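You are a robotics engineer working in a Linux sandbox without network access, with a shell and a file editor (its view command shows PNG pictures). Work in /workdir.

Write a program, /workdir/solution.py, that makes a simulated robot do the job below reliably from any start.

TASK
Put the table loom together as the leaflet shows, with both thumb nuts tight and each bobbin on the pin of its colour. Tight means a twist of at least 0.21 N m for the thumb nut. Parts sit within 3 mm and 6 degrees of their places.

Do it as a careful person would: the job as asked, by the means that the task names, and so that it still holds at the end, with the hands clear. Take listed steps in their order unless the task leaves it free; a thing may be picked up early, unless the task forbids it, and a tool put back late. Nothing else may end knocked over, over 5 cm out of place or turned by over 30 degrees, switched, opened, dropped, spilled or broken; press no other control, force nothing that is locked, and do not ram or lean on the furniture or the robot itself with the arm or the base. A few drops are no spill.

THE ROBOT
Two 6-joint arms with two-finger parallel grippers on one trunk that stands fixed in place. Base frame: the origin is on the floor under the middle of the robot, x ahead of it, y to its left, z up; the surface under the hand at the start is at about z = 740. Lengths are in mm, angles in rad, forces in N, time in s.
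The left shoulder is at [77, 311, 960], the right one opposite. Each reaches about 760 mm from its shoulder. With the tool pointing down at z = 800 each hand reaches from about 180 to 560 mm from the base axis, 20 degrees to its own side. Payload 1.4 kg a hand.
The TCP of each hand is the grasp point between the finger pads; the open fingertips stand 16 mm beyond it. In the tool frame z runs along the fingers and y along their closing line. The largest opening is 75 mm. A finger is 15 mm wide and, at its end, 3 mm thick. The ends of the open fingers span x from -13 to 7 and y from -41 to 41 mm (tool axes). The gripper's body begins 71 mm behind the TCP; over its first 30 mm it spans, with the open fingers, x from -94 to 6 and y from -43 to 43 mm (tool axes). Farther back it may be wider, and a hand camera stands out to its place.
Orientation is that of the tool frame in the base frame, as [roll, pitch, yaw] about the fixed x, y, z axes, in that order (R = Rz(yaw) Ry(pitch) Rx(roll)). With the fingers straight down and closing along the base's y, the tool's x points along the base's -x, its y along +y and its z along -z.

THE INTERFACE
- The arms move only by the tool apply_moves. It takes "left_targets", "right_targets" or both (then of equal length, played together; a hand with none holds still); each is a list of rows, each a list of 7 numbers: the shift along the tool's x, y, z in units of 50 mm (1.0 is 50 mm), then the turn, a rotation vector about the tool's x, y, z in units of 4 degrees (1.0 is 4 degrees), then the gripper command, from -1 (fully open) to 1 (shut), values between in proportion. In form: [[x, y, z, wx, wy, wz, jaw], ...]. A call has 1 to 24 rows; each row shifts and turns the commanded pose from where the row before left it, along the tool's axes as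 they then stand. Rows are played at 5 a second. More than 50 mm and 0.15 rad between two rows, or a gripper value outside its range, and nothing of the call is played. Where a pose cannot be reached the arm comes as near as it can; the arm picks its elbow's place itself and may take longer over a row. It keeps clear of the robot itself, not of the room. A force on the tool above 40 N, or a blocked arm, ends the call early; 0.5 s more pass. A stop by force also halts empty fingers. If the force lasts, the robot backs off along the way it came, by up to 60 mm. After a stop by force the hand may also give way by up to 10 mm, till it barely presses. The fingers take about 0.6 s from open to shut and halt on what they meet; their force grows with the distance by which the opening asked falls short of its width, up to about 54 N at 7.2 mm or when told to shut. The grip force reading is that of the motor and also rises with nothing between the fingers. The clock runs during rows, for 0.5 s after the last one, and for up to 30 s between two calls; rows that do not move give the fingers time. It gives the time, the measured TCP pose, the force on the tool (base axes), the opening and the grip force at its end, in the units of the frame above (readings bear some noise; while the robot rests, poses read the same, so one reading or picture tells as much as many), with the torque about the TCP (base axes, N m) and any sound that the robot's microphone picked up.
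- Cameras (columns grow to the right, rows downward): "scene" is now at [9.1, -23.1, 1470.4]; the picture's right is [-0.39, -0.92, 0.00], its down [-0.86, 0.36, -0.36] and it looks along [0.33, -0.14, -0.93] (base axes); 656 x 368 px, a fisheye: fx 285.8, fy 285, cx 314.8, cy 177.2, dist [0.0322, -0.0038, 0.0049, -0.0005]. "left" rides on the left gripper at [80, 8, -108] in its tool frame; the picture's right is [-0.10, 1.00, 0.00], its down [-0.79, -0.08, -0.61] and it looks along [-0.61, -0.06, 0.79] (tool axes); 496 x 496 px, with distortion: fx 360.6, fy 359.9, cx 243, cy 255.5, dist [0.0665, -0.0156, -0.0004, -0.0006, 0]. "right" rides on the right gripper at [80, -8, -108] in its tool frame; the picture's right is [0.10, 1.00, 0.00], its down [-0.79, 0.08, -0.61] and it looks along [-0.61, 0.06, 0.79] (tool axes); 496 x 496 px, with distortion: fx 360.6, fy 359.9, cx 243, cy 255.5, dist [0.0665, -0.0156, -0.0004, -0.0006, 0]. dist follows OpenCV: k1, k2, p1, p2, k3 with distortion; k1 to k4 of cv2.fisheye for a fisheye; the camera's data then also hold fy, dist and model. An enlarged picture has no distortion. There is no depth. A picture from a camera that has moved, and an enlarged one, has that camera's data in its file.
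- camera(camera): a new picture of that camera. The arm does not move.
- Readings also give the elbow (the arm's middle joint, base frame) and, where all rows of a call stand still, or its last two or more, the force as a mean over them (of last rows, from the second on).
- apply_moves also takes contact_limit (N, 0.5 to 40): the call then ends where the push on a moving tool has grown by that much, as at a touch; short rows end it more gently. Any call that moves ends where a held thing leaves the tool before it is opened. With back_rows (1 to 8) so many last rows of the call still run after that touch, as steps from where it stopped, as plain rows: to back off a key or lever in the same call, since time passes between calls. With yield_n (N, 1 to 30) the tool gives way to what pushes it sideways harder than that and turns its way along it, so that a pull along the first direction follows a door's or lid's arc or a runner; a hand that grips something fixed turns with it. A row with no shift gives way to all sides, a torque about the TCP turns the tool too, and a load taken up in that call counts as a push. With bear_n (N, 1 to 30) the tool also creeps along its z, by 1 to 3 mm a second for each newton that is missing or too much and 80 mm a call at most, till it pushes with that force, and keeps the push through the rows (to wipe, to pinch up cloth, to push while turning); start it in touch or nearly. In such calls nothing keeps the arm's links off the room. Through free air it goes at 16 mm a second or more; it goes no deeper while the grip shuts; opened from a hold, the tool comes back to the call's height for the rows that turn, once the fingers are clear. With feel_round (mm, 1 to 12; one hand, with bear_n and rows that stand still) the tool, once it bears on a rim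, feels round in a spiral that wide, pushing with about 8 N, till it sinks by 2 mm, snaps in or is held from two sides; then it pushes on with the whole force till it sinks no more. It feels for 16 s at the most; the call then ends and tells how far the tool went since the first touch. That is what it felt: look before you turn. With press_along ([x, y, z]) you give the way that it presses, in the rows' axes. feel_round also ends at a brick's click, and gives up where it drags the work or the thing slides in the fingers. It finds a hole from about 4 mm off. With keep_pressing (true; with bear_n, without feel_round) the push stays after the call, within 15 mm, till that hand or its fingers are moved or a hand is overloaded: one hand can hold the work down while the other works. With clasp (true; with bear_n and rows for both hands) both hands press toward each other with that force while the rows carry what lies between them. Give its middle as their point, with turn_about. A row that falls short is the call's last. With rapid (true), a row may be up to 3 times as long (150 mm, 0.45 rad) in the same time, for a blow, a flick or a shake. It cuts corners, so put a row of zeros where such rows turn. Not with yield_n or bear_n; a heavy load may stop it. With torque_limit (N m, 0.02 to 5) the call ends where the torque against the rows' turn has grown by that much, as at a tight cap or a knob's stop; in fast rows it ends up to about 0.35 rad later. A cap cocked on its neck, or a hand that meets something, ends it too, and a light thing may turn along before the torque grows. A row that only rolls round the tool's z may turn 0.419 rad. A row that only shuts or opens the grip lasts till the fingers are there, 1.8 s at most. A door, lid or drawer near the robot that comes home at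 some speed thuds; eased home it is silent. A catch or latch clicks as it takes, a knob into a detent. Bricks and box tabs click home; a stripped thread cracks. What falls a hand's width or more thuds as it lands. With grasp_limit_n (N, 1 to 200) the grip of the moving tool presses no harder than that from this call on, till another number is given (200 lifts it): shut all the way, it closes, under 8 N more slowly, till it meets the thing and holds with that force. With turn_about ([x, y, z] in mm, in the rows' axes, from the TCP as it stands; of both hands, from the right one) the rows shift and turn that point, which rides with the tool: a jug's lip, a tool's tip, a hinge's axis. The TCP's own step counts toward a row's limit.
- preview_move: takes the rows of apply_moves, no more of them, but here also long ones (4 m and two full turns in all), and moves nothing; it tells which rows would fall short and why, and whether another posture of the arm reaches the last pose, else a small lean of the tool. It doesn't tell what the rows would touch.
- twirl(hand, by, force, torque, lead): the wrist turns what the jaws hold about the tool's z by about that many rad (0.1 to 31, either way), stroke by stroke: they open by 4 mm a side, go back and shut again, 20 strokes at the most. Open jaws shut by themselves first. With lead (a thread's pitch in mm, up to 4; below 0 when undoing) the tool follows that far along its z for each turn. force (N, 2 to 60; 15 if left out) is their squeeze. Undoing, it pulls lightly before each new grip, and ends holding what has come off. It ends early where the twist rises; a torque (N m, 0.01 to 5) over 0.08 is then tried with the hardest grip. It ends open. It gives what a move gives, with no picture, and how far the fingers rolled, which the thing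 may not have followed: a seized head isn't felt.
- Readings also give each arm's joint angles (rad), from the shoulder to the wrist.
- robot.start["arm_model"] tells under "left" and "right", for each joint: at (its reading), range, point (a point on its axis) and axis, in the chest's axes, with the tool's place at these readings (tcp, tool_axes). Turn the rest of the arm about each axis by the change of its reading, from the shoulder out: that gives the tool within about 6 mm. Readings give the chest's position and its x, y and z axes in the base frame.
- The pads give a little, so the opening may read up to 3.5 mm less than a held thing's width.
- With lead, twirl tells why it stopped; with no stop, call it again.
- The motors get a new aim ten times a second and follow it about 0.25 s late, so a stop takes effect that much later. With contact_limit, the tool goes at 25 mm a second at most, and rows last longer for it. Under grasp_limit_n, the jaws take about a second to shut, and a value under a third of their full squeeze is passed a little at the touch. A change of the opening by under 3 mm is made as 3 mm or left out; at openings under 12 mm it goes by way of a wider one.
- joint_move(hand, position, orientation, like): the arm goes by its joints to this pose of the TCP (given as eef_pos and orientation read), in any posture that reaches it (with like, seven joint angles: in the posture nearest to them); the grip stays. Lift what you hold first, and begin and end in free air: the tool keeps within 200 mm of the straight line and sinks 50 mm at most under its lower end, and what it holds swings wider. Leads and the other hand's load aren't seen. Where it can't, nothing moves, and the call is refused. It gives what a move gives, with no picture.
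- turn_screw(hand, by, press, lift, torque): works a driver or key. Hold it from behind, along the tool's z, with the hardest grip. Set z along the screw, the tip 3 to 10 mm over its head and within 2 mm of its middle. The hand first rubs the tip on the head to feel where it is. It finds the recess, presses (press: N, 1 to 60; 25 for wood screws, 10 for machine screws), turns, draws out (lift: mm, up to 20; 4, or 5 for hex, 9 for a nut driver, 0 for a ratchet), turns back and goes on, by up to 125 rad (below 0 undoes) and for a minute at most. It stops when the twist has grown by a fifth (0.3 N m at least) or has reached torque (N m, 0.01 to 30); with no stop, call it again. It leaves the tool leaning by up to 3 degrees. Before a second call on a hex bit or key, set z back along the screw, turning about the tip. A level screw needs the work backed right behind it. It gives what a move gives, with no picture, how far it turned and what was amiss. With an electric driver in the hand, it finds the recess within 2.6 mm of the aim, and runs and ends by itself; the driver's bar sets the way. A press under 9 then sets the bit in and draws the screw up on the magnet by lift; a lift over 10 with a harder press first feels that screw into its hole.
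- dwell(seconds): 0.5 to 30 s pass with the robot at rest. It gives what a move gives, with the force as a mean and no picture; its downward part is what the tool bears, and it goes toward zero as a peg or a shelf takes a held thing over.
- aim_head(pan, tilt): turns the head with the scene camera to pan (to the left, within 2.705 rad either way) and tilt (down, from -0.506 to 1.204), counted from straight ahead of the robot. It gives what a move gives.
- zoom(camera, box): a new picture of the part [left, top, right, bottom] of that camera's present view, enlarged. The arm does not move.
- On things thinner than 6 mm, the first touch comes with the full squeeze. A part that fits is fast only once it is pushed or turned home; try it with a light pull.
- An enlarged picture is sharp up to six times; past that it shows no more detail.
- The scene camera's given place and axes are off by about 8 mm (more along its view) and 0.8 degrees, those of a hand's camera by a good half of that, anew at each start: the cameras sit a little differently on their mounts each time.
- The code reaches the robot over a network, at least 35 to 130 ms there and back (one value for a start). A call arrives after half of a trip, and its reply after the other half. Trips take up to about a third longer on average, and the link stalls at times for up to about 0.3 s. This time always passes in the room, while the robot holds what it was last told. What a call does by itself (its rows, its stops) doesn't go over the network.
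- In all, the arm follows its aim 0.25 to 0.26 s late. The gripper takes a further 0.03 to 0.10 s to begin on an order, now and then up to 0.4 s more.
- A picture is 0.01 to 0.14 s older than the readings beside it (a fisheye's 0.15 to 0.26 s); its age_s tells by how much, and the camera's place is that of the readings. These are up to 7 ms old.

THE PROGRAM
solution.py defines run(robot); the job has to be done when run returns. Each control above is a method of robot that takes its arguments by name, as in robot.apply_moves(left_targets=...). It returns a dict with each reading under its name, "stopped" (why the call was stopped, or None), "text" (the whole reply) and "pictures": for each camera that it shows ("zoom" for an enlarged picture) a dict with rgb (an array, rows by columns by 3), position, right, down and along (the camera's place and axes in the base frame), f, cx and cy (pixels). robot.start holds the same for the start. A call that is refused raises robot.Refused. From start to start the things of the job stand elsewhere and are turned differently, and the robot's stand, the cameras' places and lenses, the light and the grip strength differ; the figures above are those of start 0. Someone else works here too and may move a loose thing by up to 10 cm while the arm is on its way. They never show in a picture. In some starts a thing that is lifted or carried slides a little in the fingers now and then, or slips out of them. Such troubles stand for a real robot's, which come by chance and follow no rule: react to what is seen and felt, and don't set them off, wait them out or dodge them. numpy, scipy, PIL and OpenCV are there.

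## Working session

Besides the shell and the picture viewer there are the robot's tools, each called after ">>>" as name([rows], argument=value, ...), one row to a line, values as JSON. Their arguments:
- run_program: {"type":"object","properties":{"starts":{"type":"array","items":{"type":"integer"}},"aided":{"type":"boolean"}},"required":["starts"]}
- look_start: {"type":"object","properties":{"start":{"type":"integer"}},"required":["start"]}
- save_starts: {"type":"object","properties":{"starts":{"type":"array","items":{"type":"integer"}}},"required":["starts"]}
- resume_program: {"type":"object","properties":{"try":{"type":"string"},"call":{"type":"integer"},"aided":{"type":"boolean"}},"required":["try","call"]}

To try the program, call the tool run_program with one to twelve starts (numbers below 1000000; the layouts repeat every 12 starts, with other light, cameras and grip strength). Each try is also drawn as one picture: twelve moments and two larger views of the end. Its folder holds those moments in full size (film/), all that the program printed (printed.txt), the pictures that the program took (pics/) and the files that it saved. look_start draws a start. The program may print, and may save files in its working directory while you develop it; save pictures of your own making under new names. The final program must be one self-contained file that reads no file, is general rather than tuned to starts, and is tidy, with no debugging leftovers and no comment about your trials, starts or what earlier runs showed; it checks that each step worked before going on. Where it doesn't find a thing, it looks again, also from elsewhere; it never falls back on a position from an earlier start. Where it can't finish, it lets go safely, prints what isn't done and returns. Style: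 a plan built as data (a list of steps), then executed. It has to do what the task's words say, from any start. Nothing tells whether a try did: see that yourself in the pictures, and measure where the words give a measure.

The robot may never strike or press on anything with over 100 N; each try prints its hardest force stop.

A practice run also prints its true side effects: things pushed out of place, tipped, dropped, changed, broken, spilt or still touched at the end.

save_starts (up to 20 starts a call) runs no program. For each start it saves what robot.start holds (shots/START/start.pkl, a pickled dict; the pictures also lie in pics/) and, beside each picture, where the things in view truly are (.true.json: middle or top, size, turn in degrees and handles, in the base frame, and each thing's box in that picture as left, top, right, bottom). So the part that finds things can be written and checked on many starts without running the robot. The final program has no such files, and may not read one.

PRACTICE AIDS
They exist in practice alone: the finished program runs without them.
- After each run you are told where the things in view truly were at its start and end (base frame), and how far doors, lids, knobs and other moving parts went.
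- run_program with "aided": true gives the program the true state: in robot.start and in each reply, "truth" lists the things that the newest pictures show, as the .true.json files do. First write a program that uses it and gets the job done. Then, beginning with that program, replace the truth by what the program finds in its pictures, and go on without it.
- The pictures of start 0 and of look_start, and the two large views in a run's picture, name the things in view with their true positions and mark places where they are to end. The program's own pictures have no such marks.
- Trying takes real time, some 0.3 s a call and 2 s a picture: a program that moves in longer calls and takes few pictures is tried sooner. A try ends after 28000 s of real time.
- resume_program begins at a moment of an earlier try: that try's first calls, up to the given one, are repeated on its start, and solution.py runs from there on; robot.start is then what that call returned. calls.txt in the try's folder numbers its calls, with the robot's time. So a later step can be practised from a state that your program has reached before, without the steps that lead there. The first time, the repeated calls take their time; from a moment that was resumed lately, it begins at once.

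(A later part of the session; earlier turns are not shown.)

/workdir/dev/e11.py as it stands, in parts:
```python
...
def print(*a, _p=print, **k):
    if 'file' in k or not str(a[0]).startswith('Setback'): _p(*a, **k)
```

>>> run_program(starts=[24,25,26,27,28,29,30,31,32,33,34,35], aided=true)

```text
start 24: the program ran to its end; ended at 691 s after 536 calls; force stops 0; side effects: none; picture: runs/025_start24/film.png
truly, at the start (base frame, mm): loom side middle [560.0, 295.0, 797.0], turned -90.0 degrees; top rail middle [560.0, 195.0, 750.0], turned -90.0 degrees; loom side middle [560.0, 245.0, 797.0], turned -90.0 degrees; top rail middle [560.0, 145.0, 750.0], turned -90.0 degrees; kilim roller middle [585.0, -322.0, 760.0], turned -91.0 degrees; warp roller middle [648.0, -323.0, 760.0], turned -91.0 degrees; slatted heddle middle [560.0, 95.0, 803.0], turned 0.0 degrees; weaving comb middle [483.0, -411.0, 790.0], turned -1.0 degrees; red bobbin middle [519.0, -353.0, 766.0], turned -91.0 degrees; blue bobbin middle [521.0, -229.0, 766.0], turned -91.0 degrees; yellow bobbin middle [520.0, -291.0, 766.0], turned -91.0 degrees; thumb nut middle [458.0, -261.0, 751.0], turned 89.0 degrees; thumb nut middle [458.0, -326.0, 751.0], turned 89.0 degrees; red yarn tray middle [554.0, -322.0, 747.0], turned -91.0 degrees; orange napkin middle [619.0, -567.0, 758.0], its own corners [[627.0, -548.0, 741.0], [721.0, -593.0, 741.0], [531.0, -557.0, 780.0], [483.0, -553.0, 741.0]], 22% lying open; yellow t-shirt middle [635.0, 434.0, 775.0], its own corners (two of the hem, then the upper outer ends) [[656.0, 344.0, 754.0], [669.0, 429.0, 742.0], [707.0, 504.0, 741.0], [545.0, 395.0, 744.0]], the middle of its top edge [594.0, 520.0, 744.0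], 22% lying open
truly, at the end (base frame, mm): loom side middle [611.0, 5.0, 801.0], turned -90.0 degrees; top rail middle [560.0, 195.0, 750.0], turned -90.0 degrees; loom side middle [610.0, -145.0, 801.0], turned -90.0 degrees; top rail middle [560.0, 145.0, 750.0], turned -90.0 degrees; kilim roller middle [585.0, -322.0, 760.0], turned -91.0 degrees; warp roller middle [377.0, 4.0, 756.0], turned 122.0 degrees; slatted heddle middle [610.0, -69.0, 807.0], turned -90.0 degrees; weaving comb middle [483.0, -411.0, 790.0], turned -1.0 degrees; red bobbin middle [519.0, -353.0, 766.0], turned -91.0 degrees; blue bobbin middle [521.0, -229.0, 766.0], turned -91.0 degrees; yellow bobbin middle [520.0, -291.0, 766.0], turned -91.0 degrees; thumb nut middle [458.0, -261.0, 751.0], turned 89.0 degrees; thumb nut middle [458.0, -326.0, 751.0], turned 89.0 degrees; red yarn tray middle [554.0, -322.0, 747.0], turned -91.0 degrees; red frame tray middle [560.0, 195.0, 747.0], turned -90.0 degrees; yellow t-shirt middle [635.0, 434.0, 775.0], its own corners (two of the hem, then the upper outer ends) [[656.0, 344.0, 754.0], [669.0, 429.0, 742.0], [707.0, 504.0, 741.0], [545.0, 395.0, 744.0]], the middle of its top edge [594.0, 520.0, 744.0], 22% lying open
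Not done: fit the warp roller, fit the kilim roller, fit the right rail, fit the left rail, fit the right nut, tighten the right nut, fit the left nut, tighten the left nut, fit the yellow bobbin, fit the blue bobbin, fit the red bobbin, fit the comb

start 25: the program ran to its end; ended at 1524 s after 792 calls; force stops 0; side effects: none; picture: runs/025_start25/film.png
truly, at the start (base frame, mm): loom side middle [560.0, 295.0, 797.0], turned -90.0 degrees; top rail middle [560.0, 195.0, 750.0], turned -90.0 degrees; loom side middle [560.0, 245.0, 797.0], turned -90.0 degrees; top rail middle [560.0, 145.0, 750.0], turned -90.0 degrees; kilim roller middle [585.0, -340.0, 760.0], turned -91.0 degrees; warp roller middle [648.0, -342.0, 760.0], turned -91.0 degrees; slatted heddle middle [560.0, 95.0, 803.0], turned 0.0 degrees; weaving comb middle [483.0, -429.0, 790.0], turned -1.0 degrees; red bobbin middle [520.0, -371.0, 766.0], turned -91.0 degrees; blue bobbin middle [522.0, -247.0, 766.0], turned -91.0 degrees; yellow bobbin middle [508.0, -325.0, 766.0], turned -81.0 degrees; thumb nut middle [459.0, -278.0, 751.0], turned 89.0 degrees; thumb nut middle [458.0, -343.0, 751.0], turned 89.0 degrees; yellow t-shirt middle [635.0, 434.0, 775.0], its own corners (two of the hem, then the upper outer ends) [[656.0, 344.0, 754.0], [669.0, 429.0, 742.0], [707.0, 504.0, 741.0], [545.0, 395.0, 744.0]], the middle of its top edge [594.0, 520.0, 744.0], 22% lying open; red yarn tray middle [554.0, -340.0, 747.0], turned -91.0 degrees; red frame tray middle [560.0, 195.0, 747.0], turned -90.0 degrees
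truly, at the end (base frame, mm): loom side middle [610.0, 5.0, 801.0], turned -90.0 degrees; top rail middle [610.0, 5.0, 838.0], turned -90.0 degrees; loom side middle [610.0, -145.0, 801.0], turned -90.0 degrees; top rail middle [610.0, -145.0, 838.0], turned -90.0 degrees; kilim roller middle [551.0, -71.0, 818.0], turned -90.0 degrees; warp roller middle [670.0, -72.0, 818.0], turned -90.0 degrees; slatted heddle middle [610.0, -70.0, 807.0], turned -90.0 degrees; weaving comb middle [483.0, -429.0, 790.0], turned -1.0 degrees; red bobbin middle [520.0, -371.0, 766.0], turned -91.0 degrees; blue bobbin middle [522.0, -247.0, 766.0], turned -91.0 degrees; yellow bobbin middle [508.0, -325.0, 766.0], turned -81.0 degrees; thumb nut middle [610.0, -145.0, 851.0], turned 168.0 degrees; thumb nut middle [610.0, 5.0, 851.0], turned 92.0 degrees; red yarn tray middle [555.0, -340.0, 747.0], turned -91.0 degrees; red frame tray middle [560.0, 195.0, 747.0], turned -90.0 degrees; yellow t-shirt middle [635.0, 434.0, 775.0], its own corners (two of the hem, then the upper outer ends) [[656.0, 344.0, 754.0], [669.0, 429.0, 742.0], [707.0, 504.0, 741.0], [545.0, 395.0, 744.0]], the middle of its top edge [594.0, 520.0, 744.0], 22% lying open
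Not done: fit the left nut, tighten the left nut, fit the yellow bobbin, fit the blue bobbin, fit the red bobbin, fit the comb

start 26: the program ran to its end; ended at 538 s after 387 calls; force stops 0; side effects: none; picture: runs/025_start26/film.png
truly, at the start (base frame, mm): loom side middle [560.0, 295.0, 797.0], turned -90.0 degrees; top rail middle [560.0, 195.0, 750.0], turned -90.0 degrees; loom side middle [560.0, 245.0, 797.0], turned -90.0 degrees; top rail middle [560.0, 145.0, 750.0], turned -90.0 degrees; kilim roller middle [581.0, -336.0, 760.0], turned -88.0 degrees; warp roller middle [644.0, -334.0, 760.0], turned -88.0 degrees; slatted heddle middle [560.0, 95.0, 803.0], turned 0.0 degrees; weaving comb middle [482.0, -429.0, 790.0], turned 2.0 degrees; red bobbin middle [534.0, -390.0, 766.0], turned 97.0 degrees; blue bobbin middle [513.0, -246.0, 766.0], turned -88.0 degrees; yellow bobbin middle [524.0, -327.0, 766.0], turned 145.0 degrees; thumb nut middle [452.0, -280.0, 751.0], turned 92.0 degrees; thumb nut middle [454.0, -345.0, 751.0], turned 92.0 degrees; red yarn tray middle [550.0, -337.0, 747.0], turned -88.0 degrees; yellow t-shirt middle [635.0, 434.0, 775.0], its own corners (two of the hem, then the upper outer ends) [[656.0, 344.0, 754.0], [669.0, 429.0, 742.0], [707.0, 504.0, 741.0], [545.0, 395.0, 744.0]], the middle of its top edge [594.0, 520.0, 744.0], 22% lying open; orange napkin middle [619.0, -567.0, 758.0], its own corners [[627.0, -548.0, 741.0], [721.0, -593.0, 741.0], [531.0, -557.0, 780.0], [483.0, -553.0, 741.0]], 22% lying open
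truly, at the end (base frame, mm): loom side middle [610.0, 5.0, 801.0], turned -90.0 degrees; top rail middle [560.0, 195.0, 750.0], turned -90.0 degrees; loom side middle [609.0, -145.0, 801.0], turned -90.0 degrees; top rail middle [560.0, 145.0, 750.0], turned -90.0 degrees; kilim roller middle [581.0, -336.0, 760.0], turned -88.0 degrees; warp roller middle [365.0, -4.0, 756.0], turned -62.0 degrees; slatted heddle middle [610.0, -69.0, 807.0], turned -90.0 degrees; weaving comb middle [482.0, -429.0, 790.0], turned 2.0 degrees; red bobbin middle [534.0, -390.0, 766.0], turned 97.0 degrees; blue bobbin middle [513.0, -246.0, 766.0], turned -88.0 degrees; yellow bobbin middle [524.0, -327.0, 766.0], turned 145.0 degrees; thumb nut middle [452.0, -280.0, 751.0], turned 92.0 degrees; thumb nut middle [454.0, -345.0, 751.0], turned 92.0 degrees; red yarn tray middle [550.0, -337.0, 747.0], turned -88.0 degrees; red frame tray middle [560.0, 195.0, 747.0], turned -90.0 degrees; yellow t-shirt middle [635.0, 434.0, 775.0], its own corners (two of the hem, then the upper outer ends) [[656.0, 344.0, 754.0], [669.0, 429.0, 742.0], [707.0, 504.0, 741.0], [545.0, 395.0, 744.0]], the middle of its top edge [594.0, 520.0, 744.0], 22% lying open
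Not done: fit the warp roller, fit the kilim roller, fit the right rail, fit the left rail, fit the right nut, tighten the right nut, fit the left nut, tighten the left nut, fit the yellow bobbin, fit the blue bobbin, fit the red bobbin, fit the comb

start 27: the program ran to its end; ended at 474 s after 350 calls; force stops 0; side effects: none; picture: runs/025_start27/film.png
truly, at the start (base frame, mm): loom side middle [560.0, 395.0, 797.0], turned -90.0 degrees; top rail middle [560.0, 295.0, 750.0], turned -90.0 degrees; loom side middle [560.0, 345.0, 797.0], turned -90.0 degrees; top rail middle [560.0, 245.0, 750.0], turned -90.0 degrees; kilim roller middle [591.0, -235.0, 760.0], turned -90.0 degrees; warp roller middle [654.0, -235.0, 760.0], turned -90.0 degrees; slatted heddle middle [560.0, 195.0, 803.0], turned 0.0 degrees; weaving comb middle [490.0, -325.0, 790.0], turned 0.0 degrees; red bobbin middle [526.0, -267.0, 766.0], turned -90.0 degrees; blue bobbin middle [526.0, -143.0, 766.0], turned -90.0 degrees; yellow bobbin middle [541.0, -200.0, 766.0], turned 29.0 degrees; thumb nut middle [464.0, -175.0, 751.0], turned 90.0 degrees; thumb nut middle [464.0, -240.0, 751.0], turned 90.0 degrees; orange napkin middle [619.0, -467.0, 758.0], its own corners [[627.0, -448.0, 741.0], [721.0, -493.0, 741.0], [531.0, -457.0, 780.0], [483.0, -453.0, 741.0]], 22% lying open; red yarn tray middle [560.0, -235.0, 747.0], turned -90.0 degrees; red frame tray middle [560.0, 295.0, 747.0], turned -90.0 degrees
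truly, at the end (base frame, mm): loom side middle [610.0, 105.0, 801.0], turned -90.0 degrees; top rail middle [560.0, 295.0, 750.0], turned -90.0 degrees; loom side middle [610.0, -45.0, 801.0], turned -90.0 degrees; top rail middle [560.0, 245.0, 750.0], turned -90.0 degrees; kilim roller middle [591.0, -235.0, 760.0], turned -90.0 degrees; warp roller middle [380.0, -2.0, 756.0], turned -59.0 degrees; slatted heddle middle [610.0, 30.0, 807.0], turned -90.0 degrees; weaving comb middle [490.0, -325.0, 790.0], turned 0.0 degrees; red bobbin middle [526.0, -267.0, 766.0], turned -90.0 degrees; blue bobbin middle [526.0, -143.0, 766.0], turned -90.0 degrees; yellow bobbin middle [541.0, -200.0, 766.0], turned 30.0 degrees; thumb nut middle [464.0, -175.0, 751.0], turned 90.0 degrees; thumb nut middle [464.0, -240.0, 751.0], turned 90.0 degrees; red frame tray middle [560.0, 295.0, 747.0], turned -90.0 degrees; red yarn tray middle [560.0, -235.0, 747.0], turned -90.0 degrees; orange napkin middle [619.0, -467.0, 758.0], its own corners [[627.0, -448.0, 741.0], [721.0, -493.0, 741.0], [531.0, -457.0, 780.0], [483.0, -453.0, 741.0]], 22% lying open
Not done: fit the warp roller, fit the kilim roller, fit the right rail, fit the left rail, fit the right nut, tighten the right nut, fit the left nut, tighten the left nut, fit the yellow bobbin, fit the blue bobbin, fit the red bobbin, fit the comb

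start 28: the program ran to its end; ended at 445 s after 345 calls; force stops 6, the hardest at 40 N; side effects: loom rail1 is still touched; picture: runs/025_start28/film.png
truly, at the start (base frame, mm): loom side middle [560.0, 245.0, 797.0], turned -90.0 degrees; top rail middle [560.0, 145.0, 750.0], turned -90.0 degrees; loom side middle [560.0, 195.0, 797.0], turned -90.0 degrees; top rail middle [560.0, 95.0, 750.0], turned -90.0 degrees; kilim roller middle [587.0, -381.0, 760.0], turned -90.0 degrees; warp roller middle [650.0, -381.0, 760.0], turned -90.0 degrees; slatted heddle middle [560.0, 45.0, 803.0], turned 0.0 degrees; weaving comb middle [486.0, -471.0, 790.0], turned 0.0 degrees; red bobbin middle [540.0, -395.0, 766.0], turned -179.0 degrees; blue bobbin middle [523.0, -289.0, 766.0], turned -90.0 degrees; yellow bobbin middle [522.0, -351.0, 766.0], turned -90.0 degrees; thumb nut middle [461.0, -321.0, 751.0], turned 90.0 degrees; thumb nut middle [460.0, -386.0, 751.0], turned 90.0 degrees; yellow t-shirt middle [635.0, 384.0, 775.0], its own corners (two of the hem, then the upper outer ends) [[656.0, 294.0, 754.0], [669.0, 379.0, 742.0], [707.0, 454.0, 741.0], [545.0, 345.0, 744.0]], the middle of its top edge [594.0, 470.0, 744.0], 22% lying open; red yarn tray middle [556.0, -381.0, 747.0], turned -90.0 degrees
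truly, at the end (base frame, mm): loom side middle [613.0, -49.0, 801.0], turned -86.0 degrees; top rail middle [613.0, -49.0, 838.0], turned -86.0 degrees; loom side middle [624.0, -198.0, 801.0], turned -86.0 degrees; top rail middle [624.0, -197.0, 838.0], turned -86.0 degrees; kilim roller middle [559.0, -127.0, 818.0], turned -86.0 degrees; warp roller middle [678.0, -118.0, 818.0], turned -86.0 degrees; slatted heddle middle [618.0, -124.0, 807.0], turned 94.0 degrees; red bobbin middle [541.0, -395.0, 766.0], turned -179.0 degrees; blue bobbin middle [524.0, -289.0, 766.0], turned -90.0 degrees; yellow bobbin middle [523.0, -351.0, 766.0], turned -90.0 degrees; thumb nut middle [624.0, -198.0, 857.0], turned 120.0 degrees; loom board middle [593.0, -126.0, 766.0], turned -86.0 degrees; red yarn tray middle [557.0, -381.0, 747.0], turned -90.0 degrees; loom leaflet middle [819.0, -126.0, 873.0], turned -89.0 degrees; yellow t-shirt middle [635.0, 384.0, 775.0], its own corners (two of the hem, then the upper outer ends) [[656.0, 294.0, 754.0], [669.0, 379.0, 742.0], [707.0, 454.0, 741.0], [545.0, 345.0, 744.0]], the middle of its top edge [594.0, 470.0, 744.0], 22% lying open; red frame tray middle [560.0, 145.0, 747.0], turned -90.0 degrees
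Not done: tighten the right nut, fit the left nut, tighten the left nut, fit the yellow bobbin, fit the blue bobbin, fit the red bobbin, fit the comb

start 29: the program ran to its end; ended at 1218 s after 688 calls; force stops 0; side effects: none; picture: runs/025_start29/film.png
truly, at the start (base frame, mm): loom side middle [549.0, 237.0, 797.0], turned -86.0 degrees; top rail middle [555.0, 138.0, 750.0], turned -86.0 degrees; loom side middle [552.0, 188.0, 797.0], turned -86.0 degrees; top rail middle [558.0, 88.0, 750.0], turned -86.0 degrees; kilim roller middle [584.0, -376.0, 760.0], turned -87.0 degrees; warp roller middle [647.0, -373.0, 760.0], turned -87.0 degrees; slatted heddle middle [561.0, 38.0, 803.0], turned 4.0 degrees; weaving comb middle [487.0, -471.0, 790.0], turned 3.0 degrees; red bobbin middle [521.0, -411.0, 766.0], turned -87.0 degrees; blue bobbin middle [515.0, -287.0, 766.0], turned -87.0 degrees; yellow bobbin middle [518.0, -349.0, 766.0], turned -87.0 degrees; thumb nut middle [454.0, -322.0, 751.0], turned 93.0 degrees; thumb nut middle [457.0, -387.0, 751.0], turned 93.0 degrees; red yarn tray middle [553.0, -378.0, 747.0], turned -87.0 degrees; yellow t-shirt middle [635.0, 384.0, 775.0], its own corners (two of the hem, then the upper outer ends) [[656.0, 294.0, 754.0], [669.0, 379.0, 742.0], [707.0, 454.0, 741.0], [545.0, 345.0, 744.0]], the middle of its top edge [594.0, 470.0, 744.0], 22% lying open; orange napkin middle [619.0, -617.0, 758.0], its own corners [[627.0, -598.0, 741.0], [721.0, -643.0, 741.0], [531.0, -607.0, 780.0], [483.0, -603.0, 741.0]], 22% lying open
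truly, at the end (base frame, mm): loom side middle [612.0, -45.0, 801.0], turned -90.0 degrees; top rail middle [612.0, -45.0, 838.0], turned -91.0 degrees; loom side middle [611.0, -196.0, 801.0], turned -90.0 degrees; top rail middle [611.0, -196.0, 838.0], turned -90.0 degrees; kilim roller middle [552.0, -123.0, 818.0], turned -90.0 degrees; warp roller middle [671.0, -122.0, 818.0], turned -90.0 degrees; slatted heddle middle [611.0, -120.0, 807.0], turned -90.0 degrees; weaving comb middle [486.0, -184.0, 794.0], turned 90.0 degrees; red bobbin middle [486.0, -42.0, 784.0], turned -71.0 degrees; blue bobbin middle [486.0, -84.0, 784.0], turned -26.0 degrees; yellow bobbin middle [486.0, -126.0, 784.0], turned -67.0 degrees; thumb nut middle [611.0, -196.0, 851.0], turned 98.0 degrees; thumb nut middle [612.0, -45.0, 851.0], turned 87.0 degrees; red yarn tray middle [553.0, -378.0, 747.0], turned -87.0 degrees; yellow t-shirt middle [635.0, 384.0, 775.0], its own corners (two of the hem, then the upper outer ends) [[656.0, 294.0, 754.0], [669.0, 379.0, 742.0], [707.0, 454.0, 741.0], [545.0, 345.0, 744.0]], the middle of its top edge [594.0, 470.0, 744.0], 22% lying open; red frame tray middle [555.0, 138.0, 747.0], turned -86.0 degrees
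The loom is put together.

start 30: the program ran to its end; ended at 384 s after 271 calls; force stops 0; side effects: none; picture: runs/025_start30/film.png
truly, at the start (base frame, mm): loom side middle [560.0, 395.0, 797.0], turned -90.0 degrees; top rail middle [560.0, 295.0, 750.0], turned -90.0 degrees; loom side middle [560.0, 345.0, 797.0], turned -90.0 degrees; top rail middle [560.0, 245.0, 750.0], turned -90.0 degrees; kilim roller middle [580.0, -236.0, 760.0], turned -91.0 degrees; warp roller middle [643.0, -237.0, 760.0], turned -91.0 degrees; slatted heddle middle [560.0, 195.0, 803.0], turned 0.0 degrees; weaving comb middle [478.0, -324.0, 790.0], turned -1.0 degrees; red bobbin middle [515.0, -267.0, 766.0], turned -91.0 degrees; blue bobbin middle [517.0, -143.0, 766.0], turned -91.0 degrees; yellow bobbin middle [516.0, -205.0, 766.0], turned -91.0 degrees; thumb nut middle [454.0, -174.0, 751.0], turned 89.0 degrees; thumb nut middle [453.0, -239.0, 751.0], turned 89.0 degrees; orange napkin middle [619.0, -467.0, 758.0], its own corners [[627.0, -448.0, 741.0], [721.0, -493.0, 741.0], [531.0, -457.0, 780.0], [483.0, -453.0, 741.0]], 22% lying open; red yarn tray middle [549.0, -235.0, 747.0], turned -91.0 degrees
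truly, at the end (base frame, mm): loom side middle [610.0, 105.0, 801.0], turned -90.0 degrees; top rail middle [560.0, 295.0, 750.0], turned -90.0 degrees; loom side middle [610.0, -45.0, 801.0], turned -90.0 degrees; top rail middle [560.0, 245.0, 750.0], turned -90.0 degrees; kilim roller middle [580.0, -236.0, 760.0], turned -91.0 degrees; warp roller middle [376.0, 0.0, 756.0], turned -59.0 degrees; slatted heddle middle [610.0, 30.0, 807.0], turned -90.0 degrees; weaving comb middle [478.0, -324.0, 790.0], turned -1.0 degrees; red bobbin middle [515.0, -267.0, 766.0], turned -91.0 degrees; blue bobbin middle [517.0, -143.0, 766.0], turned -91.0 degrees; yellow bobbin middle [516.0, -205.0, 766.0], turned -91.0 degrees; thumb nut middle [454.0, -174.0, 751.0], turned 89.0 degrees; thumb nut middle [453.0, -239.0, 751.0], turned 89.0 degrees; red frame tray middle [560.0, 295.0, 747.0], turned -90.0 degrees; red yarn tray middle [549.0, -235.0, 747.0], turned -91.0 degrees; orange napkin middle [619.0, -467.0, 758.0], its own corners [[627.0, -448.0, 741.0], [721.0, -493.0, 741.0], [531.0, -457.0, 780.0], [483.0, -453.0, 741.0]], 22% lying open
Not done: fit the warp roller, fit the kilim roller, fit the right rail, fit the left rail, fit the right nut, tighten the right nut, fit the left nut, tighten the left nut, fit the yellow bobbin, fit the blue bobbin, fit the red bobbin, fit the comb

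start 31: the program ran to its end; ended at 519 s after 421 calls; force stops 0; side effects: none; picture: runs/025_start31/film.png
truly, at the start (base frame, mm): loom side middle [560.0, 295.0, 797.0], turned -90.0 degrees; top rail middle [560.0, 195.0, 750.0], turned -90.0 degrees; loom side middle [560.0, 245.0, 797.0], turned -90.0 degrees; top rail middle [560.0, 145.0, 750.0], turned -90.0 degrees; kilim roller middle [598.0, -336.0, 760.0], turned -88.0 degrees; warp roller middle [661.0, -334.0, 760.0], turned -88.0 degrees; slatted heddle middle [560.0, 95.0, 803.0], turned 0.0 degrees; weaving comb middle [500.0, -429.0, 790.0], turned 2.0 degrees; red bobbin middle [523.0, -369.0, 766.0], turned -167.0 degrees; blue bobbin middle [530.0, -246.0, 766.0], turned -88.0 degrees; yellow bobbin middle [532.0, -308.0, 766.0], turned -88.0 degrees; thumb nut middle [469.0, -280.0, 751.0], turned 92.0 degrees; thumb nut middle [471.0, -345.0, 751.0], turned 92.0 degrees; red yarn tray middle [567.0, -337.0, 747.0], turned -88.0 degrees; yellow t-shirt middle [635.0, 434.0, 775.0], its own corners (two of the hem, then the upper outer ends) [[656.0, 344.0, 754.0], [669.0, 429.0, 742.0], [707.0, 504.0, 741.0], [545.0, 395.0, 744.0]], the middle of its top edge [594.0, 520.0, 744.0], 22% lying open; orange napkin middle [619.0, -567.0, 758.0], its own corners [[627.0, -548.0, 741.0], [721.0, -593.0, 741.0], [531.0, -557.0, 780.0], [483.0, -553.0, 741.0]], 22% lying open
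truly, at the end (base frame, mm): loom side middle [610.0, 5.0, 801.0], turned -90.0 degrees; top rail middle [560.0, 195.0, 750.0], turned -90.0 degrees; loom side middle [610.0, -145.0, 801.0], turned -90.0 degrees; top rail middle [560.0, 145.0, 750.0], turned -90.0 degrees; kilim roller middle [354.0, -16.0, 756.0], turned -89.0 degrees; warp roller middle [671.0, -69.0, 818.0], turned -90.0 degrees; slatted heddle middle [610.0, -69.0, 807.0], turned -90.0 degrees; weaving comb middle [500.0, -429.0, 790.0], turned 2.0 degrees; red bobbin middle [523.0, -369.0, 766.0], turned -167.0 degrees; blue bobbin middle [530.0, -246.0, 766.0], turned -88.0 degrees; yellow bobbin middle [532.0, -308.0, 766.0], turned -88.0 degrees; thumb nut middle [469.0, -280.0, 751.0], turned 92.0 degrees; thumb nut middle [471.0, -345.0, 751.0], turned 92.0 degrees; red yarn tray middle [567.0, -337.0, 747.0], turned -88.0 degrees; red frame tray middle [560.0, 195.0, 747.0], turned -90.0 degrees; yellow t-shirt middle [635.0, 434.0, 775.0], its own corners (two of the hem, then the upper outer ends) [[656.0, 344.0, 754.0], [669.0, 429.0, 742.0], [707.0, 504.0, 741.0], [545.0, 395.0, 744.0]], the middle of its top edge [594.0, 520.0, 744.0], 22% lying open
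Not done: fit the kilim roller, fit the right rail, fit the left rail, fit the right nut, tighten the right nut, fit the left nut, tighten the left nut, fit the yellow bobbin, fit the blue bobbin, fit the red bobbin, fit the comb

start 32: the program ran to its end; ended at 545 s after 416 calls; force stops 0; side effects: none; picture: runs/025_start32/film.png
truly, at the start (base frame, mm): loom side middle [560.0, 295.0, 797.0], turned -90.0 degrees; top rail middle [560.0, 195.0, 750.0], turned -90.0 degrees; loom side middle [560.0, 245.0, 797.0], turned -90.0 degrees; top rail middle [560.0, 145.0, 750.0], turned -90.0 degrees; kilim roller middle [596.0, -325.0, 760.0], turned -92.0 degrees; warp roller middle [659.0, -328.0, 760.0], turned -92.0 degrees; slatted heddle middle [560.0, 95.0, 803.0], turned 0.0 degrees; weaving comb middle [492.0, -411.0, 790.0], turned -2.0 degrees; red bobbin middle [530.0, -354.0, 766.0], turned -92.0 degrees; blue bobbin middle [535.0, -231.0, 766.0], turned -92.0 degrees; yellow bobbin middle [533.0, -292.0, 766.0], turned -92.0 degrees; thumb nut middle [472.0, -260.0, 751.0], turned 88.0 degrees; thumb nut middle [469.0, -325.0, 751.0], turned 88.0 degrees; red yarn tray middle [566.0, -324.0, 747.0], turned -92.0 degrees; yellow t-shirt middle [635.0, 434.0, 775.0], its own corners (two of the hem, then the upper outer ends) [[656.0, 344.0, 754.0], [669.0, 429.0, 742.0], [707.0, 504.0, 741.0], [545.0, 395.0, 744.0]], the middle of its top edge [594.0, 520.0, 744.0], 22% lying open; orange napkin middle [619.0, -567.0, 758.0], its own corners [[627.0, -548.0, 741.0], [721.0, -593.0, 741.0], [531.0, -557.0, 780.0], [483.0, -553.0, 741.0]], 22% lying open
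truly, at the end (base frame, mm): loom side middle [610.0, 5.0, 801.0], turned -90.0 degrees; top rail middle [610.0, 5.0, 838.0], turned -90.0 degrees; loom side middle [610.0, -145.0, 801.0], turned -90.0 degrees; top rail middle [609.0, -145.0, 838.0], turned -90.0 degrees; kilim roller middle [550.0, -69.0, 818.0], turned -90.0 degrees; warp roller middle [669.0, -69.0, 818.0], turned -90.0 degrees; slatted heddle middle [612.0, -70.0, 807.0], turned -90.0 degrees; weaving comb middle [492.0, -411.0, 790.0], turned -2.0 degrees; red bobbin middle [530.0, -354.0, 766.0], turned -92.0 degrees; blue bobbin middle [536.0, -231.0, 766.0], turned -92.0 degrees; yellow bobbin middle [533.0, -292.0, 766.0], turned -92.0 degrees; thumb nut middle [610.0, -145.0, 856.0], turned -33.0 degrees; thumb nut middle [470.0, -325.0, 751.0], turned 88.0 degrees; red yarn tray middle [566.0, -324.0, 747.0], turned -92.0 degrees; red frame tray middle [560.0, 195.0, 747.0], turned -90.0 degrees; yellow t-shirt middle [635.0, 434.0, 775.0], its own corners (two of the hem, then the upper outer ends) [[656.0, 344.0, 754.0], [669.0, 429.0, 742.0], [707.0, 504.0, 741.0], [545.0, 395.0, 744.0]], the middle of its top edge [594.0, 520.0, 744.0], 22% lying open
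Not done: tighten the right nut, fit the left nut, tighten the left nut, fit the yellow bobbin, fit the blue bobbin, fit the red bobbin, fit the comb

start 33: the program ran to its end; ended at 202 s after 153 calls; force stops 0; side effects: none; picture: runs/025_start33/film.png
truly, at the start (base frame, mm): loom side middle [560.0, 395.0, 797.0], turned -90.0 degrees; top rail middle [560.0, 295.0, 750.0], turned -90.0 degrees; loom side middle [560.0, 345.0, 797.0], turned -90.0 degrees; top rail middle [560.0, 245.0, 750.0], turned -90.0 degrees; kilim roller middle [591.0, -235.0, 760.0], turned -90.0 degrees; warp roller middle [654.0, -235.0, 760.0], turned -90.0 degrees; slatted heddle middle [560.0, 195.0, 803.0], turned 0.0 degrees; weaving comb middle [490.0, -325.0, 790.0], turned 0.0 degrees; red bobbin middle [526.0, -267.0, 766.0], turned -90.0 degrees; blue bobbin middle [526.0, -143.0, 766.0], turned -90.0 degrees; yellow bobbin middle [513.0, -210.0, 766.0], turned 85.0 degrees; thumb nut middle [464.0, -175.0, 751.0], turned 90.0 degrees; thumb nut middle [464.0, -240.0, 751.0], turned 90.0 degrees; red frame tray middle [560.0, 295.0, 747.0], turned -90.0 degrees; loom board middle [585.0, 30.0, 766.0], turned -90.0 degrees; orange napkin middle [619.0, -467.0, 758.0], its own corners [[627.0, -448.0, 741.0], [721.0, -493.0, 741.0], [531.0, -457.0, 780.0], [483.0, -453.0, 741.0]], 22% lying open
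truly, at the end (base frame, mm): loom side middle [610.0, 105.0, 801.0], turned -90.0 degrees; top rail middle [560.0, 295.0, 750.0], turned -90.0 degrees; loom side middle [610.0, -45.0, 801.0], turned -90.0 degrees; top rail middle [560.0, 245.0, 750.0], turned -90.0 degrees; kilim roller middle [591.0, -235.0, 760.0], turned -90.0 degrees; warp roller middle [654.0, -235.0, 760.0], turned -90.0 degrees; slatted heddle middle [560.0, 195.0, 803.0], turned 0.0 degrees; weaving comb middle [490.0, -325.0, 790.0], turned 0.0 degrees; red bobbin middle [526.0, -267.0, 766.0], turned -90.0 degrees; blue bobbin middle [526.0, -143.0, 766.0], turned -90.0 degrees; yellow bobbin middle [513.0, -210.0, 766.0], turned 85.0 degrees; thumb nut middle [464.0, -175.0, 751.0], turned 90.0 degrees; thumb nut middle [464.0, -240.0, 751.0], turned 90.0 degrees; red frame tray middle [560.0, 295.0, 747.0], turned -90.0 degrees; red yarn tray middle [560.0, -235.0, 747.0], turned -90.0 degrees; orange napkin middle [619.0, -467.0, 758.0], its own corners [[627.0, -448.0, 741.0], [721.0, -493.0, 741.0], [531.0, -457.0, 780.0], [483.0, -453.0, 741.0]], 22% lying open
Not done: fit the heddle, fit the warp roller, fit the kilim roller, fit the right rail, fit the left rail, fit the right nut, tighten the right nut, fit the left nut, tighten the left nut, fit the yellow bobbin, fit the blue bobbin, fit the red bobbin, fit the comb

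start 34: the program ran to its end; ended at 357 s after 276 calls; force stops 0; side effects: none; picture: runs/025_start34/film.png
truly, at the start (base frame, mm): loom side middle [560.0, 345.0, 797.0], turned -90.0 degrees; top rail middle [560.0, 245.0, 750.0], turned -90.0 degrees; loom side middle [560.0, 295.0, 797.0], turned -90.0 degrees; top rail middle [560.0, 195.0, 750.0], turned -90.0 degrees; kilim roller middle [602.0, -291.0, 760.0], turned -91.0 degrees; warp roller middle [665.0, -292.0, 760.0], turned -91.0 degrees; slatted heddle middle [560.0, 145.0, 803.0], turned 0.0 degrees; weaving comb middle [499.0, -379.0, 790.0], turned -1.0 degrees; red bobbin middle [536.0, -322.0, 766.0], turned -91.0 degrees; blue bobbin middle [539.0, -198.0, 766.0], turned -91.0 degrees; yellow bobbin middle [538.0, -260.0, 766.0], turned -91.0 degrees; thumb nut middle [476.0, -229.0, 751.0], turned 89.0 degrees; thumb nut middle [475.0, -294.0, 751.0], turned 89.0 degrees; red yarn tray middle [571.0, -290.0, 747.0], turned -91.0 degrees; orange napkin middle [619.0, -517.0, 758.0], its own corners [[627.0, -498.0, 741.0], [721.0, -543.0, 741.0], [531.0, -507.0, 780.0], [483.0, -503.0, 741.0]], 22% lying open; yellow t-shirt middle [635.0, 484.0, 775.0], its own corners (two of the hem, then the upper outer ends) [[656.0, 394.0, 754.0], [669.0, 479.0, 742.0], [707.0, 554.0, 741.0], [545.0, 445.0, 744.0]], the middle of its top edge [594.0, 570.0, 744.0], 22% lying open
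truly, at the end (base frame, mm): loom side middle [610.0, 55.0, 801.0], turned -90.0 degrees; top rail middle [560.0, 245.0, 750.0], turned -90.0 degrees; loom side middle [610.0, -95.0, 801.0], turned -90.0 degrees; top rail middle [560.0, 195.0, 750.0], turned -90.0 degrees; kilim roller middle [602.0, -291.0, 760.0], turned -91.0 degrees; warp roller middle [665.0, -292.0, 760.0], turned -91.0 degrees; slatted heddle middle [374.0, -4.0, 799.0], turned 3.0 degrees; weaving comb middle [499.0, -379.0, 790.0], turned -1.0 degrees; red bobbin middle [536.0, -322.0, 766.0], turned -91.0 degrees; blue bobbin middle [539.0, -198.0, 766.0], turned -91.0 degrees; yellow bobbin middle [538.0, -260.0, 766.0], turned -91.0 degrees; thumb nut middle [476.0, -229.0, 751.0], turned 89.0 degrees; thumb nut middle [475.0, -294.0, 751.0], turned 89.0 degrees; red yarn tray middle [571.0, -290.0, 747.0], turned -91.0 degrees; red frame tray middle [560.0, 245.0, 747.0], turned -90.0 degrees; yellow t-shirt middle [635.0, 484.0, 775.0], its own corners (two of the hem, then the upper outer ends) [[656.0, 394.0, 754.0], [669.0, 479.0, 742.0], [707.0, 554.0, 741.0], [545.0, 445.0, 744.0]], the middle of its top edge [594.0, 570.0, 744.0], 22% lying open
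Not done: fit the heddle, fit the warp roller, fit the kilim roller, fit the right rail, fit the left rail, fit the right nut, tighten the right nut, fit the left nut, tighten the left nut, fit the yellow bobbin, fit the blue bobbin, fit the red bobbin, fit the comb

start 35: the program ran to its end; ended at 1504 s after 967 calls; force stops 0; side effects: none; picture: runs/025_start35/film.png
truly, at the start (base frame, mm): loom side middle [560.0, 295.0, 797.0], turned -90.0 degrees; top rail middle [560.0, 195.0, 750.0], turned -90.0 degrees; loom side middle [560.0, 245.0, 797.0], turned -90.0 degrees; top rail middle [560.0, 145.0, 750.0], turned -90.0 degrees; kilim roller middle [601.0, -331.0, 760.0], turned -90.0 degrees; warp roller middle [664.0, -331.0, 760.0], turned -90.0 degrees; slatted heddle middle [560.0, 95.0, 803.0], turned 0.0 degrees; weaving comb middle [500.0, -422.0, 790.0], turned 0.0 degrees; red bobbin middle [536.0, -363.0, 766.0], turned -90.0 degrees; blue bobbin middle [536.0, -239.0, 766.0], turned -90.0 degrees; yellow bobbin middle [536.0, -301.0, 766.0], turned -90.0 degrees; thumb nut middle [474.0, -272.0, 751.0], turned 90.0 degrees; thumb nut middle [474.0, -337.0, 751.0], turned 90.0 degrees; yellow t-shirt middle [635.0, 434.0, 775.0], its own corners (two of the hem, then the upper outer ends) [[656.0, 344.0, 754.0], [669.0, 429.0, 742.0], [707.0, 504.0, 741.0], [545.0, 395.0, 744.0]], the middle of its top edge [594.0, 520.0, 744.0], 22% lying open; red yarn tray middle [570.0, -331.0, 747.0], turned -90.0 degrees
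truly, at the end (base frame, mm): loom side middle [610.0, 5.0, 801.0], turned -90.0 degrees; top rail middle [611.0, 5.0, 838.0], turned -90.0 degrees; loom side middle [610.0, -145.0, 801.0], turned -90.0 degrees; top rail middle [610.0, -145.0, 838.0], turned -90.0 degrees; kilim roller middle [551.0, -70.0, 818.0], turned -90.0 degrees; warp roller middle [670.0, -69.0, 818.0], turned -90.0 degrees; slatted heddle middle [610.0, -70.0, 807.0], turned -90.0 degrees; weaving comb middle [501.0, -422.0, 790.0], turned 0.0 degrees; red bobbin middle [595.0, -413.0, 766.0], turned -82.0 degrees; blue bobbin middle [536.0, -239.0, 766.0], turned -90.0 degrees; yellow bobbin middle [537.0, -301.0, 766.0], turned -90.0 degrees; thumb nut middle [610.0, -145.0, 851.0], turned 162.0 degrees; thumb nut middle [610.0, 5.0, 851.0], turned 92.0 degrees; red yarn tray middle [571.0, -331.0, 747.0], turned -90.0 degrees; yellow t-shirt middle [635.0, 434.0, 775.0], its own corners (two of the hem, then the upper outer ends) [[656.0, 344.0, 754.0], [669.0, 429.0, 742.0], [707.0, 504.0, 741.0], [545.0, 395.0, 744.0]], the middle of its top edge [594.0, 520.0, 744.0], 22% lying open; red frame tray middle [583.0, 201.0, 747.0], turned -94.0 degrees
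Not done: fit the left nut, tighten the left nut, fit the yellow bobbin, fit the blue bobbin, fit the red bobbin, fit the comb
```

```bash
cd /workdir; cat > dev/sum.py <<'E'
"""python3 dev/sum.py RUN : one line per start of steps and setbacks"""
import glob,re,sys
for d in sorted(glob.glob(f'/workdir/runs/{sys.argv[1]}_start*'),key=lambda d:int(d.split('start')[1])):
    out=[]; step=None; last=''
    for l in open(d+'/trace.txt'):
        m=re.match(r'\[\s*(\d+)\s+(\d+)s\] (STEP|SETBACK|end|  STOPPED|  gone:|  HEARD|Traceback)(.*)',l)
        if not m: continue
        c,t,k,r=m.groups(); r=r.strip()
        if k=='STEP': step=r.replace('fit the ','').replace('tighten the ','T:')
        elif k=='SETBACK': out.append(f'{c}<{step}> {r[:60]}')
        elif k=='end': out.append(f'end {t}s')
        else: out.append(f'{c} {k.strip()} {r[:45]}')
    print(d.split('start')[1]+':',' | '.join(out)[:int(sys.argv[2]) if len(sys.argv)>2 else 900])
E
python3 dev/sum.py 025
```

```text
24: 197<warp roller> the roller does not go in | 213 gone: roller white [378.9   0.3 757.2] | 275<warp roller> something is in the way | 360<warp roller> the roller does not go in | 376 gone: roller white [379.7  -1.9 756.8] | 447<warp roller> the roller does not go in | 463 gone: roller white [380.6   0.7 758.6] | 528<warp roller> something is in the way | end 1760s
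25: 320<T:right nut> the nut is not seen | 413<T:right nut> something is in the way | 514<left nut> the nut does not go in | 681<T:left nut> the nut does not go down | 692 gone: nut None [623.9   7.4 846.1] | 714<left nut> something is in the way | 733<left nut> the nut is not seen | 745 gone: nut None [545.8  84.  747.5] | 764<left nut> the nut is not seen | 788<left nut> the grip missed | end 3607s
26: 155<heddle> the heddle does not go in | 193<heddle> something is in the way | 209 gone: heddle None [381.8  -3.7 750.2] | 317<warp roller> something is in the way | 339<warp roller> the roller is not seen | 354<warp roller> the roller is not seen | 369<warp roller> the roller is not seen | 384<warp roller> the roller is not seen | end 1374s
27: 143<heddle> the heddle does not go in | 159 gone: heddle None [378.9  -1.2 744.1] | 218<warp roller> something is in the way | 234 gone: roller white [382.9   1.  760.6] | 243<warp roller> the board nearby is not seen | 254 gone: roller white [389.9  -0.5 755.3] | 273<warp roller> there is no free way | 289 gone: roller white [382.4   0.3 757.8] | 315<warp roller> something is in the way | 342<warp roller> there is no free way | end 1189s
28: 316<T:right nut> something is in the way | 325 gone: nut None [ 634.5 -197.5  850.2] | 333<T:right nut> something is in the way | 335 STOPPED right: stopped in row 3 (right hand): the for | 335<T:right nut> stopped in row 3 (right hand): the force on the tool passed  | 337 STOPPED right: stopped in row 4 (right hand): the for | 337<T:right nut> stopped in row 4 (right hand): the force on the tool passed  | 339 STOPPED right: stopped in row 5 (right hand): the for | 339<T:right nut> stopped in row 5 (right hand): the force on the tool passed  | 341 STOPPED right: stopped in row 4 (right hand):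 the for | 343 STOPPED right: stopped in row 5 (right hand): the for | 345 STOPPED right: stopped in row 3 (right hand): the for | end 1198s
29: end 2673s
30: 144<warp roller> something is in the way | 160 gone: roller white [380.9   0.4 760. ] | 171<warp roller> the roller is not seen | 181 gone: roller white [391.4   3.  755.5] | 209<warp roller> something is in the way | 236<warp roller> there is no free way | 263<warp roller> there is no free way | end 1013s
31: 142<heddle> the heddle does not go in | 249<warp roller> the warp roller does not sit in its place | 259 gone: roller white [662.1 -61.  829.7] | 271<warp roller> something is in the way | 283 gone: roller white [654.8 -54.  828.7] | 299<warp roller> the grip missed | 311 gone: roller white [647.3 -59.6 827.6] | 388<kilim roller> the roller does not go in | 403 gone: roller red [379.8   0.8 757.5] | 418<kilim roller> the roller is not seen | end 1362s
32: 312<T:right nut> something is in the way | 337<T:right nut> something is in the way | 363<T:right nut> something is in the way | 386<T:right nut> something is in the way | 397 gone: nut None [ 615.5 -144.   848.5] | 413<T:right nut> something is in the way | end 1385s
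33: 90<heddle> the heddle is not seen | 105<heddle> the heddle is not seen | 122<heddle> the heddle is not seen | 137<heddle> the heddle is not seen | 152<heddle> the heddle is not seen | end 634s
34: 113<heddle> something is in the way | 128 gone: heddle None [385.9  -1.3 754.5] | 184<heddle> the heddle does not go in | 199 gone: heddle None [377.3   0.2 747.2] | 211<heddle> something is in the way | 222 gone: heddle None [384.1   2.2 739.5] | 250<heddle> the heddle is not seen | 266 gone: heddle None [378.8   0.4 742.8] | 275<heddle> the board nearby is not seen | end 976s
35: 150<warp roller> something is in the way | 166 gone: roller white [382.   -0.4 760.1] | 542<left nut> the bobbin nearby is not seen | 551 gone: bobbin red [ 543.6 -367.   743.6] | 688 gone: nut None [615.2   0.  845. ] | 726<left nut> the grip missed | 738 gone: nut None [515.4 239.2 746.3] | 808<left nut> the left nut is not found | 888<left nut> the left nut is not found | 935<left nut> the grip missed | 947 gone: nut None [524.9 279.5 766. ] | 963<left nut> the grip missed | end 3637s
```

```bash
cd /workdir && t(){ awk -v a=$2 -v b=$3 '{c=substr($0,2,3)+0; if(c>=a&&c<=b)print}' runs/025_start$1/trace.txt | cut -c1-${4:-200}; }; t 24 128 160; echo; t 30 122 145
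```

```text
[128  567s]     lag [-0.3  1.1 -1.5  0.1  0.3  0.1] bias [-1.2 -0.5 -0.6  0.1  0.1 -0.1] trail [ 1.  1. -1. -1.  1.  1.]
[129  568s]   p039 look right hand [-1.9 -2.3  0.  -0.1 -0.6 -0.2] rest [  0.9 175. ] roller [ 0.3  0.1  0.   0.  -0.   0.2] [  0.9 162. ]
[129  568s]   at grip, off [-2.4 -4.   1.5 -0.2 -0.9 -0.6]
[130  572s]     lag [ 1.6  1.7 -0.9  0.  -0.3  0.2] bias [-1.5  0.6 -2.2  0.2  0.4 -0. ] trail [ 1.  1. -1. -1.  1.  1.]
[131  574s]   p040 look right hand [-0.1 -0.   0.1 -0.  -0.  -0. ] rest [  0.9 175. ] roller [-0.  -0.  -0.   0.  -0.  -0.1] [  0.9 165. ]
[131  574s]   at grip, off [-1.6 -1.6  1.1 -0.1  0.2 -0.1]
[132  578s]   width 22.8 of 23.4
[134  583s]   p041 look right hand [-0.2  0.7 -1.1  0.  -0.  -0.1] rest [  0.9 170. ] roller [-0.   0.1  0.   0.   0.5  0. ] [  0.9 156. ]
[136  593s]     lag [-1.6 -1.6  4.6 -0.  -0.4 -0.2] bias [ 0.1  2.3 -3.1  0.2  0.2  0.2] trail [ 0.9  1.   1.  -1.   0.9  0.9]
[138  597s]   p042 look right hand [-5.1 -1.1 -5.4 -0.2  0.4  0.2] rest [  0.7 948.1] roller [-0.1  0.6  0.3  0.  -0.1  0.9] [  0.8 346. ] !roller 0.26/53
[139  601s]     lag [ 1.5 -0.1 -2.2 -0.   0.2  0.2] bias [-1.5  0.6  1.6  0.2 -0.2 -0. ] trail [ 1.  1.  1. -1.  1.  1.]
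[141  606s]   p043 look right hand [-0.1 -0.3  0.1 -0.  -0.1 -0.1] rest [  0.7 947.7] roller [-0.  -0.1  0.1 -0.  -0.  -0.1] [  0.8 334. ] !roller 0.32/38
[141  606s]   over seat, off [-1.  -0.6  2.3 -0.1 -0.2 -0.2] truth-est [-4.7  9.1  2.7] tilt 21
[142  610s]   pressed, off [ 7.   2.3 21.4  0.8 -2.3  0.1] F [-4.  -0.3  6.8]
[144  614s]   p044 look right hand [ 0.3 -0.1  0.5  0.1 -0.  -0. ] rest [  0.7 918.6] roller [ 0.2  0.  -0.7 -0.   0.4  0.1] [  0.9 340. ]
[144  614s]   seen, off [ 6.8  2.2 22.5  1.2 -2.3  0.3] truth-est [-5.5 10.1  3.5] tilt 23
[145  622s]   pressed, off [ 5.7  3.  18.7  0.2 -2.1  0.5] F [-4.8 -0.8  8.7]
[147  627s]   p045 look right hand [ 0.1 -0.3  0.7  0.1  0.  -0. ] rest [  0.7 930.8] roller [ 0.4  1.2 -2.4  0.   0.9  0.6] [  0.7 339. ] !roller 0.09/11
[147  627s]   seen, off [ 5.2  3.1 22.1  1.4 -2.1  0.6] truth-est [-4.8  9.1  2.9] tilt 23
[149  636s]     lag [-3.2 -0.3 -4.5 -0.2  1.   0.1] bias [-0.   0.6 -0.7  0.1  0.   0.2] trail [ 1.  1.  1. -1.  1. -1.]
[151  642s]   p046 look right hand [-0.8 -0.3 -1.6 -0.3 -0.   0.1] rest [  0.7 928.2] roller [-0.6 -0.7  1.6 -0.  -0.3 -0.2] [  0.8 342. ] !roller 0.32/28
[151  642s]   over seat, off [ 2.9 -0.4  1.2 -0.5 -1.   0. ] truth-est [-4.5  9.9  2.8] tilt 21
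[152  647s]     lag [-1.   0.1 -0.8 -0.3  0.   0. ] bias [-3.2  0.3 -5.2 -0.   1.   0.3] trail [ 1.  1.  1. -1.  1. -1.]
[154  652s]   p047 look right hand [ 0.  -0.  -0.1  0.  -0.  -0. ] rest [  0.7 945.3] roller [-0.  -0.1 -0.1 -0.   0.1 -0.1] [  0.8 331. ] !roller 0.23/30
[154  652s]   over seat, off [ 1.1 -0.1  1.3  0.3 -0.1  0.1] truth-est [-4.7 10.6  2.7] tilt 20
[155  657s]   pressed, off [ 6.1  3.6 19.2  0.5 -2.1  0.3] F [-6.6 -2.6  7.3]
[157  661s]   p048 look right hand [-0.8 -0.1 -0.   0.1  0.  -0. ] rest [  0.7 936.6] roller [ 0.1  1.2 -1.4  0.   1.2  1.3] [  0.6 336. ]
[157  661s]   seen, off [ 4.9  3.3 21.1  2.3 -2.1  0.1] truth-est [-3.7  8.9  3.9] tilt 22
[158  669s]   pressed, off [ 8.   2.7 18.3  0.1 -2.4 -0.1] F [-3.4 -0.6  8.4]
[160  673s]   p049 look right hand [-0.6 -0.2  0.1  0.1  0.  -0. ] rest [  0.7 931.2] roller [-0.9  2.1 -2.4 -0.1  1.5 -0.6] [  0.7 335. ] !side 0.40/187
[160  673s]   seen, off [ 7.2  1.9 21.8  0.8 -2.4  1.3] truth-est [-6.  11.4  4.2] tilt 22

[122  547s]   p037 look right hand [ 0.   0.1  0.   0.  -0.   0. ] rest [  0.8 824.3]
[122  547s] saved state 122
[122  547s] STEP fit the warp roller
[122  548s]   direct 5.4
[122  548s]   leg 5.4 right pick [ 644. -329.  770.] lean 25 az 17 tiltY 24 spare 21 room 0.64 put [666. -62. 826.] lean 48 az 11 tiltY 48 spare 55 room 0.26 grip [92.7  0.  10.2]
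[125  562s]     lag [0.1 0.9 0.1 0.2 0.  0.1] bias [0. 0. 0. 0. 0. 0.] trail [ 1.   1.  -1.  -0.8  1.   1. ]
[126  564s]   p038 look right hand [-2.8  5.8  1.1  0.   1.4  0.7] rest [  0.9 160. ] roller [ 1.1 -0.9  0.1 -0.   0.  -0.6] [  0.9 143. ]
[127  567s]     lag [-0.3 -1.1  1.1 -0.4 -0.1 -0.2] bias [0.1 0.9 0.1 0.2 0.  0.1] trail [ 1.  1. -1.  1.  1.  1.]
[128  569s]   p039 look right hand [ 2.2  1.   0.9 -0.2  0.5  0.1] rest [  0.9 160. ] roller [-0.5 -0.  -0.   0.  -0.   0. ] [  0.9 170. ]
[128  569s]   at grip, off [ 3.   2.  -0.3  0.1  0.7  0.3]
[129  571s]     lag [ 0.4  0.7 -0.4  0.3 -0.1  0.1] bias [-0.2 -0.2  1.1 -0.1 -0.1 -0.1] trail [ 1.  1. -1.  1.  1.  1.]
[130  574s]   p040 look right hand [-0.   0.8 -0.3 -0.1  0.2 -0. ] rest [  0.9 165. ] roller [ 0.1 -0.3  0.1 -0.   0.   0.1] [  0.9 169. ]
[130  574s]   at grip, off [-0.7  0.3 -0.1 -0.4  0.2 -0.3]
[131  576s]   width 22.9 of 23.4
[133  582s]   p041 look right hand [-0.4  1.1  0.   0.   0.1  0.1] rest [  0.9 148. ] roller [ 0.1  0.1 -0.2 -0.   0.1  0. ] [  0.9 155. ]
[135  592s]     lag [ 0.5  0.4  1.9 -0.   0.1 -0.3] bias [ 0.3  0.5  0.8  0.1 -0.2  0. ] trail [ 1.  1.  1. -1.  1.  1.]
[137  598s]   p042 look right hand [ 1.9  1.5  6.2  0.7 -0.4 -0.2] rest [  0.7 910.4] roller [ 0.3 -0.8 -0.5  1.4 -0.8 -1.2] [  0.8 357. ]
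[138  604s]     lag [-2.9 -1.2 -7.2 -0.3  1.   0.2] bias [ 0.7  0.9  2.7  0.1 -0.1 -0.3] trail [ 1.  1.  1. -1.  1.  1.]
[140  611s]   p043 look right hand [ 0.7 -0.6  1.1 -0.1  0.  -0.1] rest [  0.7 898.1] roller [ 0.   0.1  0.3 -0.  -0.   0.2] [  0.8 352. ]
[140  611s]   over seat, off [ 4.3  0.5  8.7  0.4 -0.9 -0.4] truth-est [  4.4 -10.   -4.7] tilt 31
[141  617s]     lag [-2.8 -1.9 -7.7 -0.5  0.9 -0.2] bias [-2.2 -0.3 -4.6 -0.2  0.9 -0. ] trail [ 1.  1.  1. -1.  1.  1.]
[143  622s]   p044 look right hand [ 0.2 -0.2  0.4 -0.1  0.  -0. ] rest [  0.7 892. ] roller [-0.2  0.1  0.3 -0.   0.2  0.2] [  0.8 349. ]
[143  622s]   over seat, off [ 2.7  1.8  8.8  0.6 -0.9  0.2] truth-est [ 3.9 -9.3 -3.8] tilt 31
[144  628s]     lag [-0.1 -3.8 -6.9 -1.   0.4 -0.4] bias [ -5.   -2.2 -12.3  -0.6   1.8  -0.2] trail [ 1.  1.  1. -1.  1.  1.]
[144  628s] SETBACK something is in the way
```

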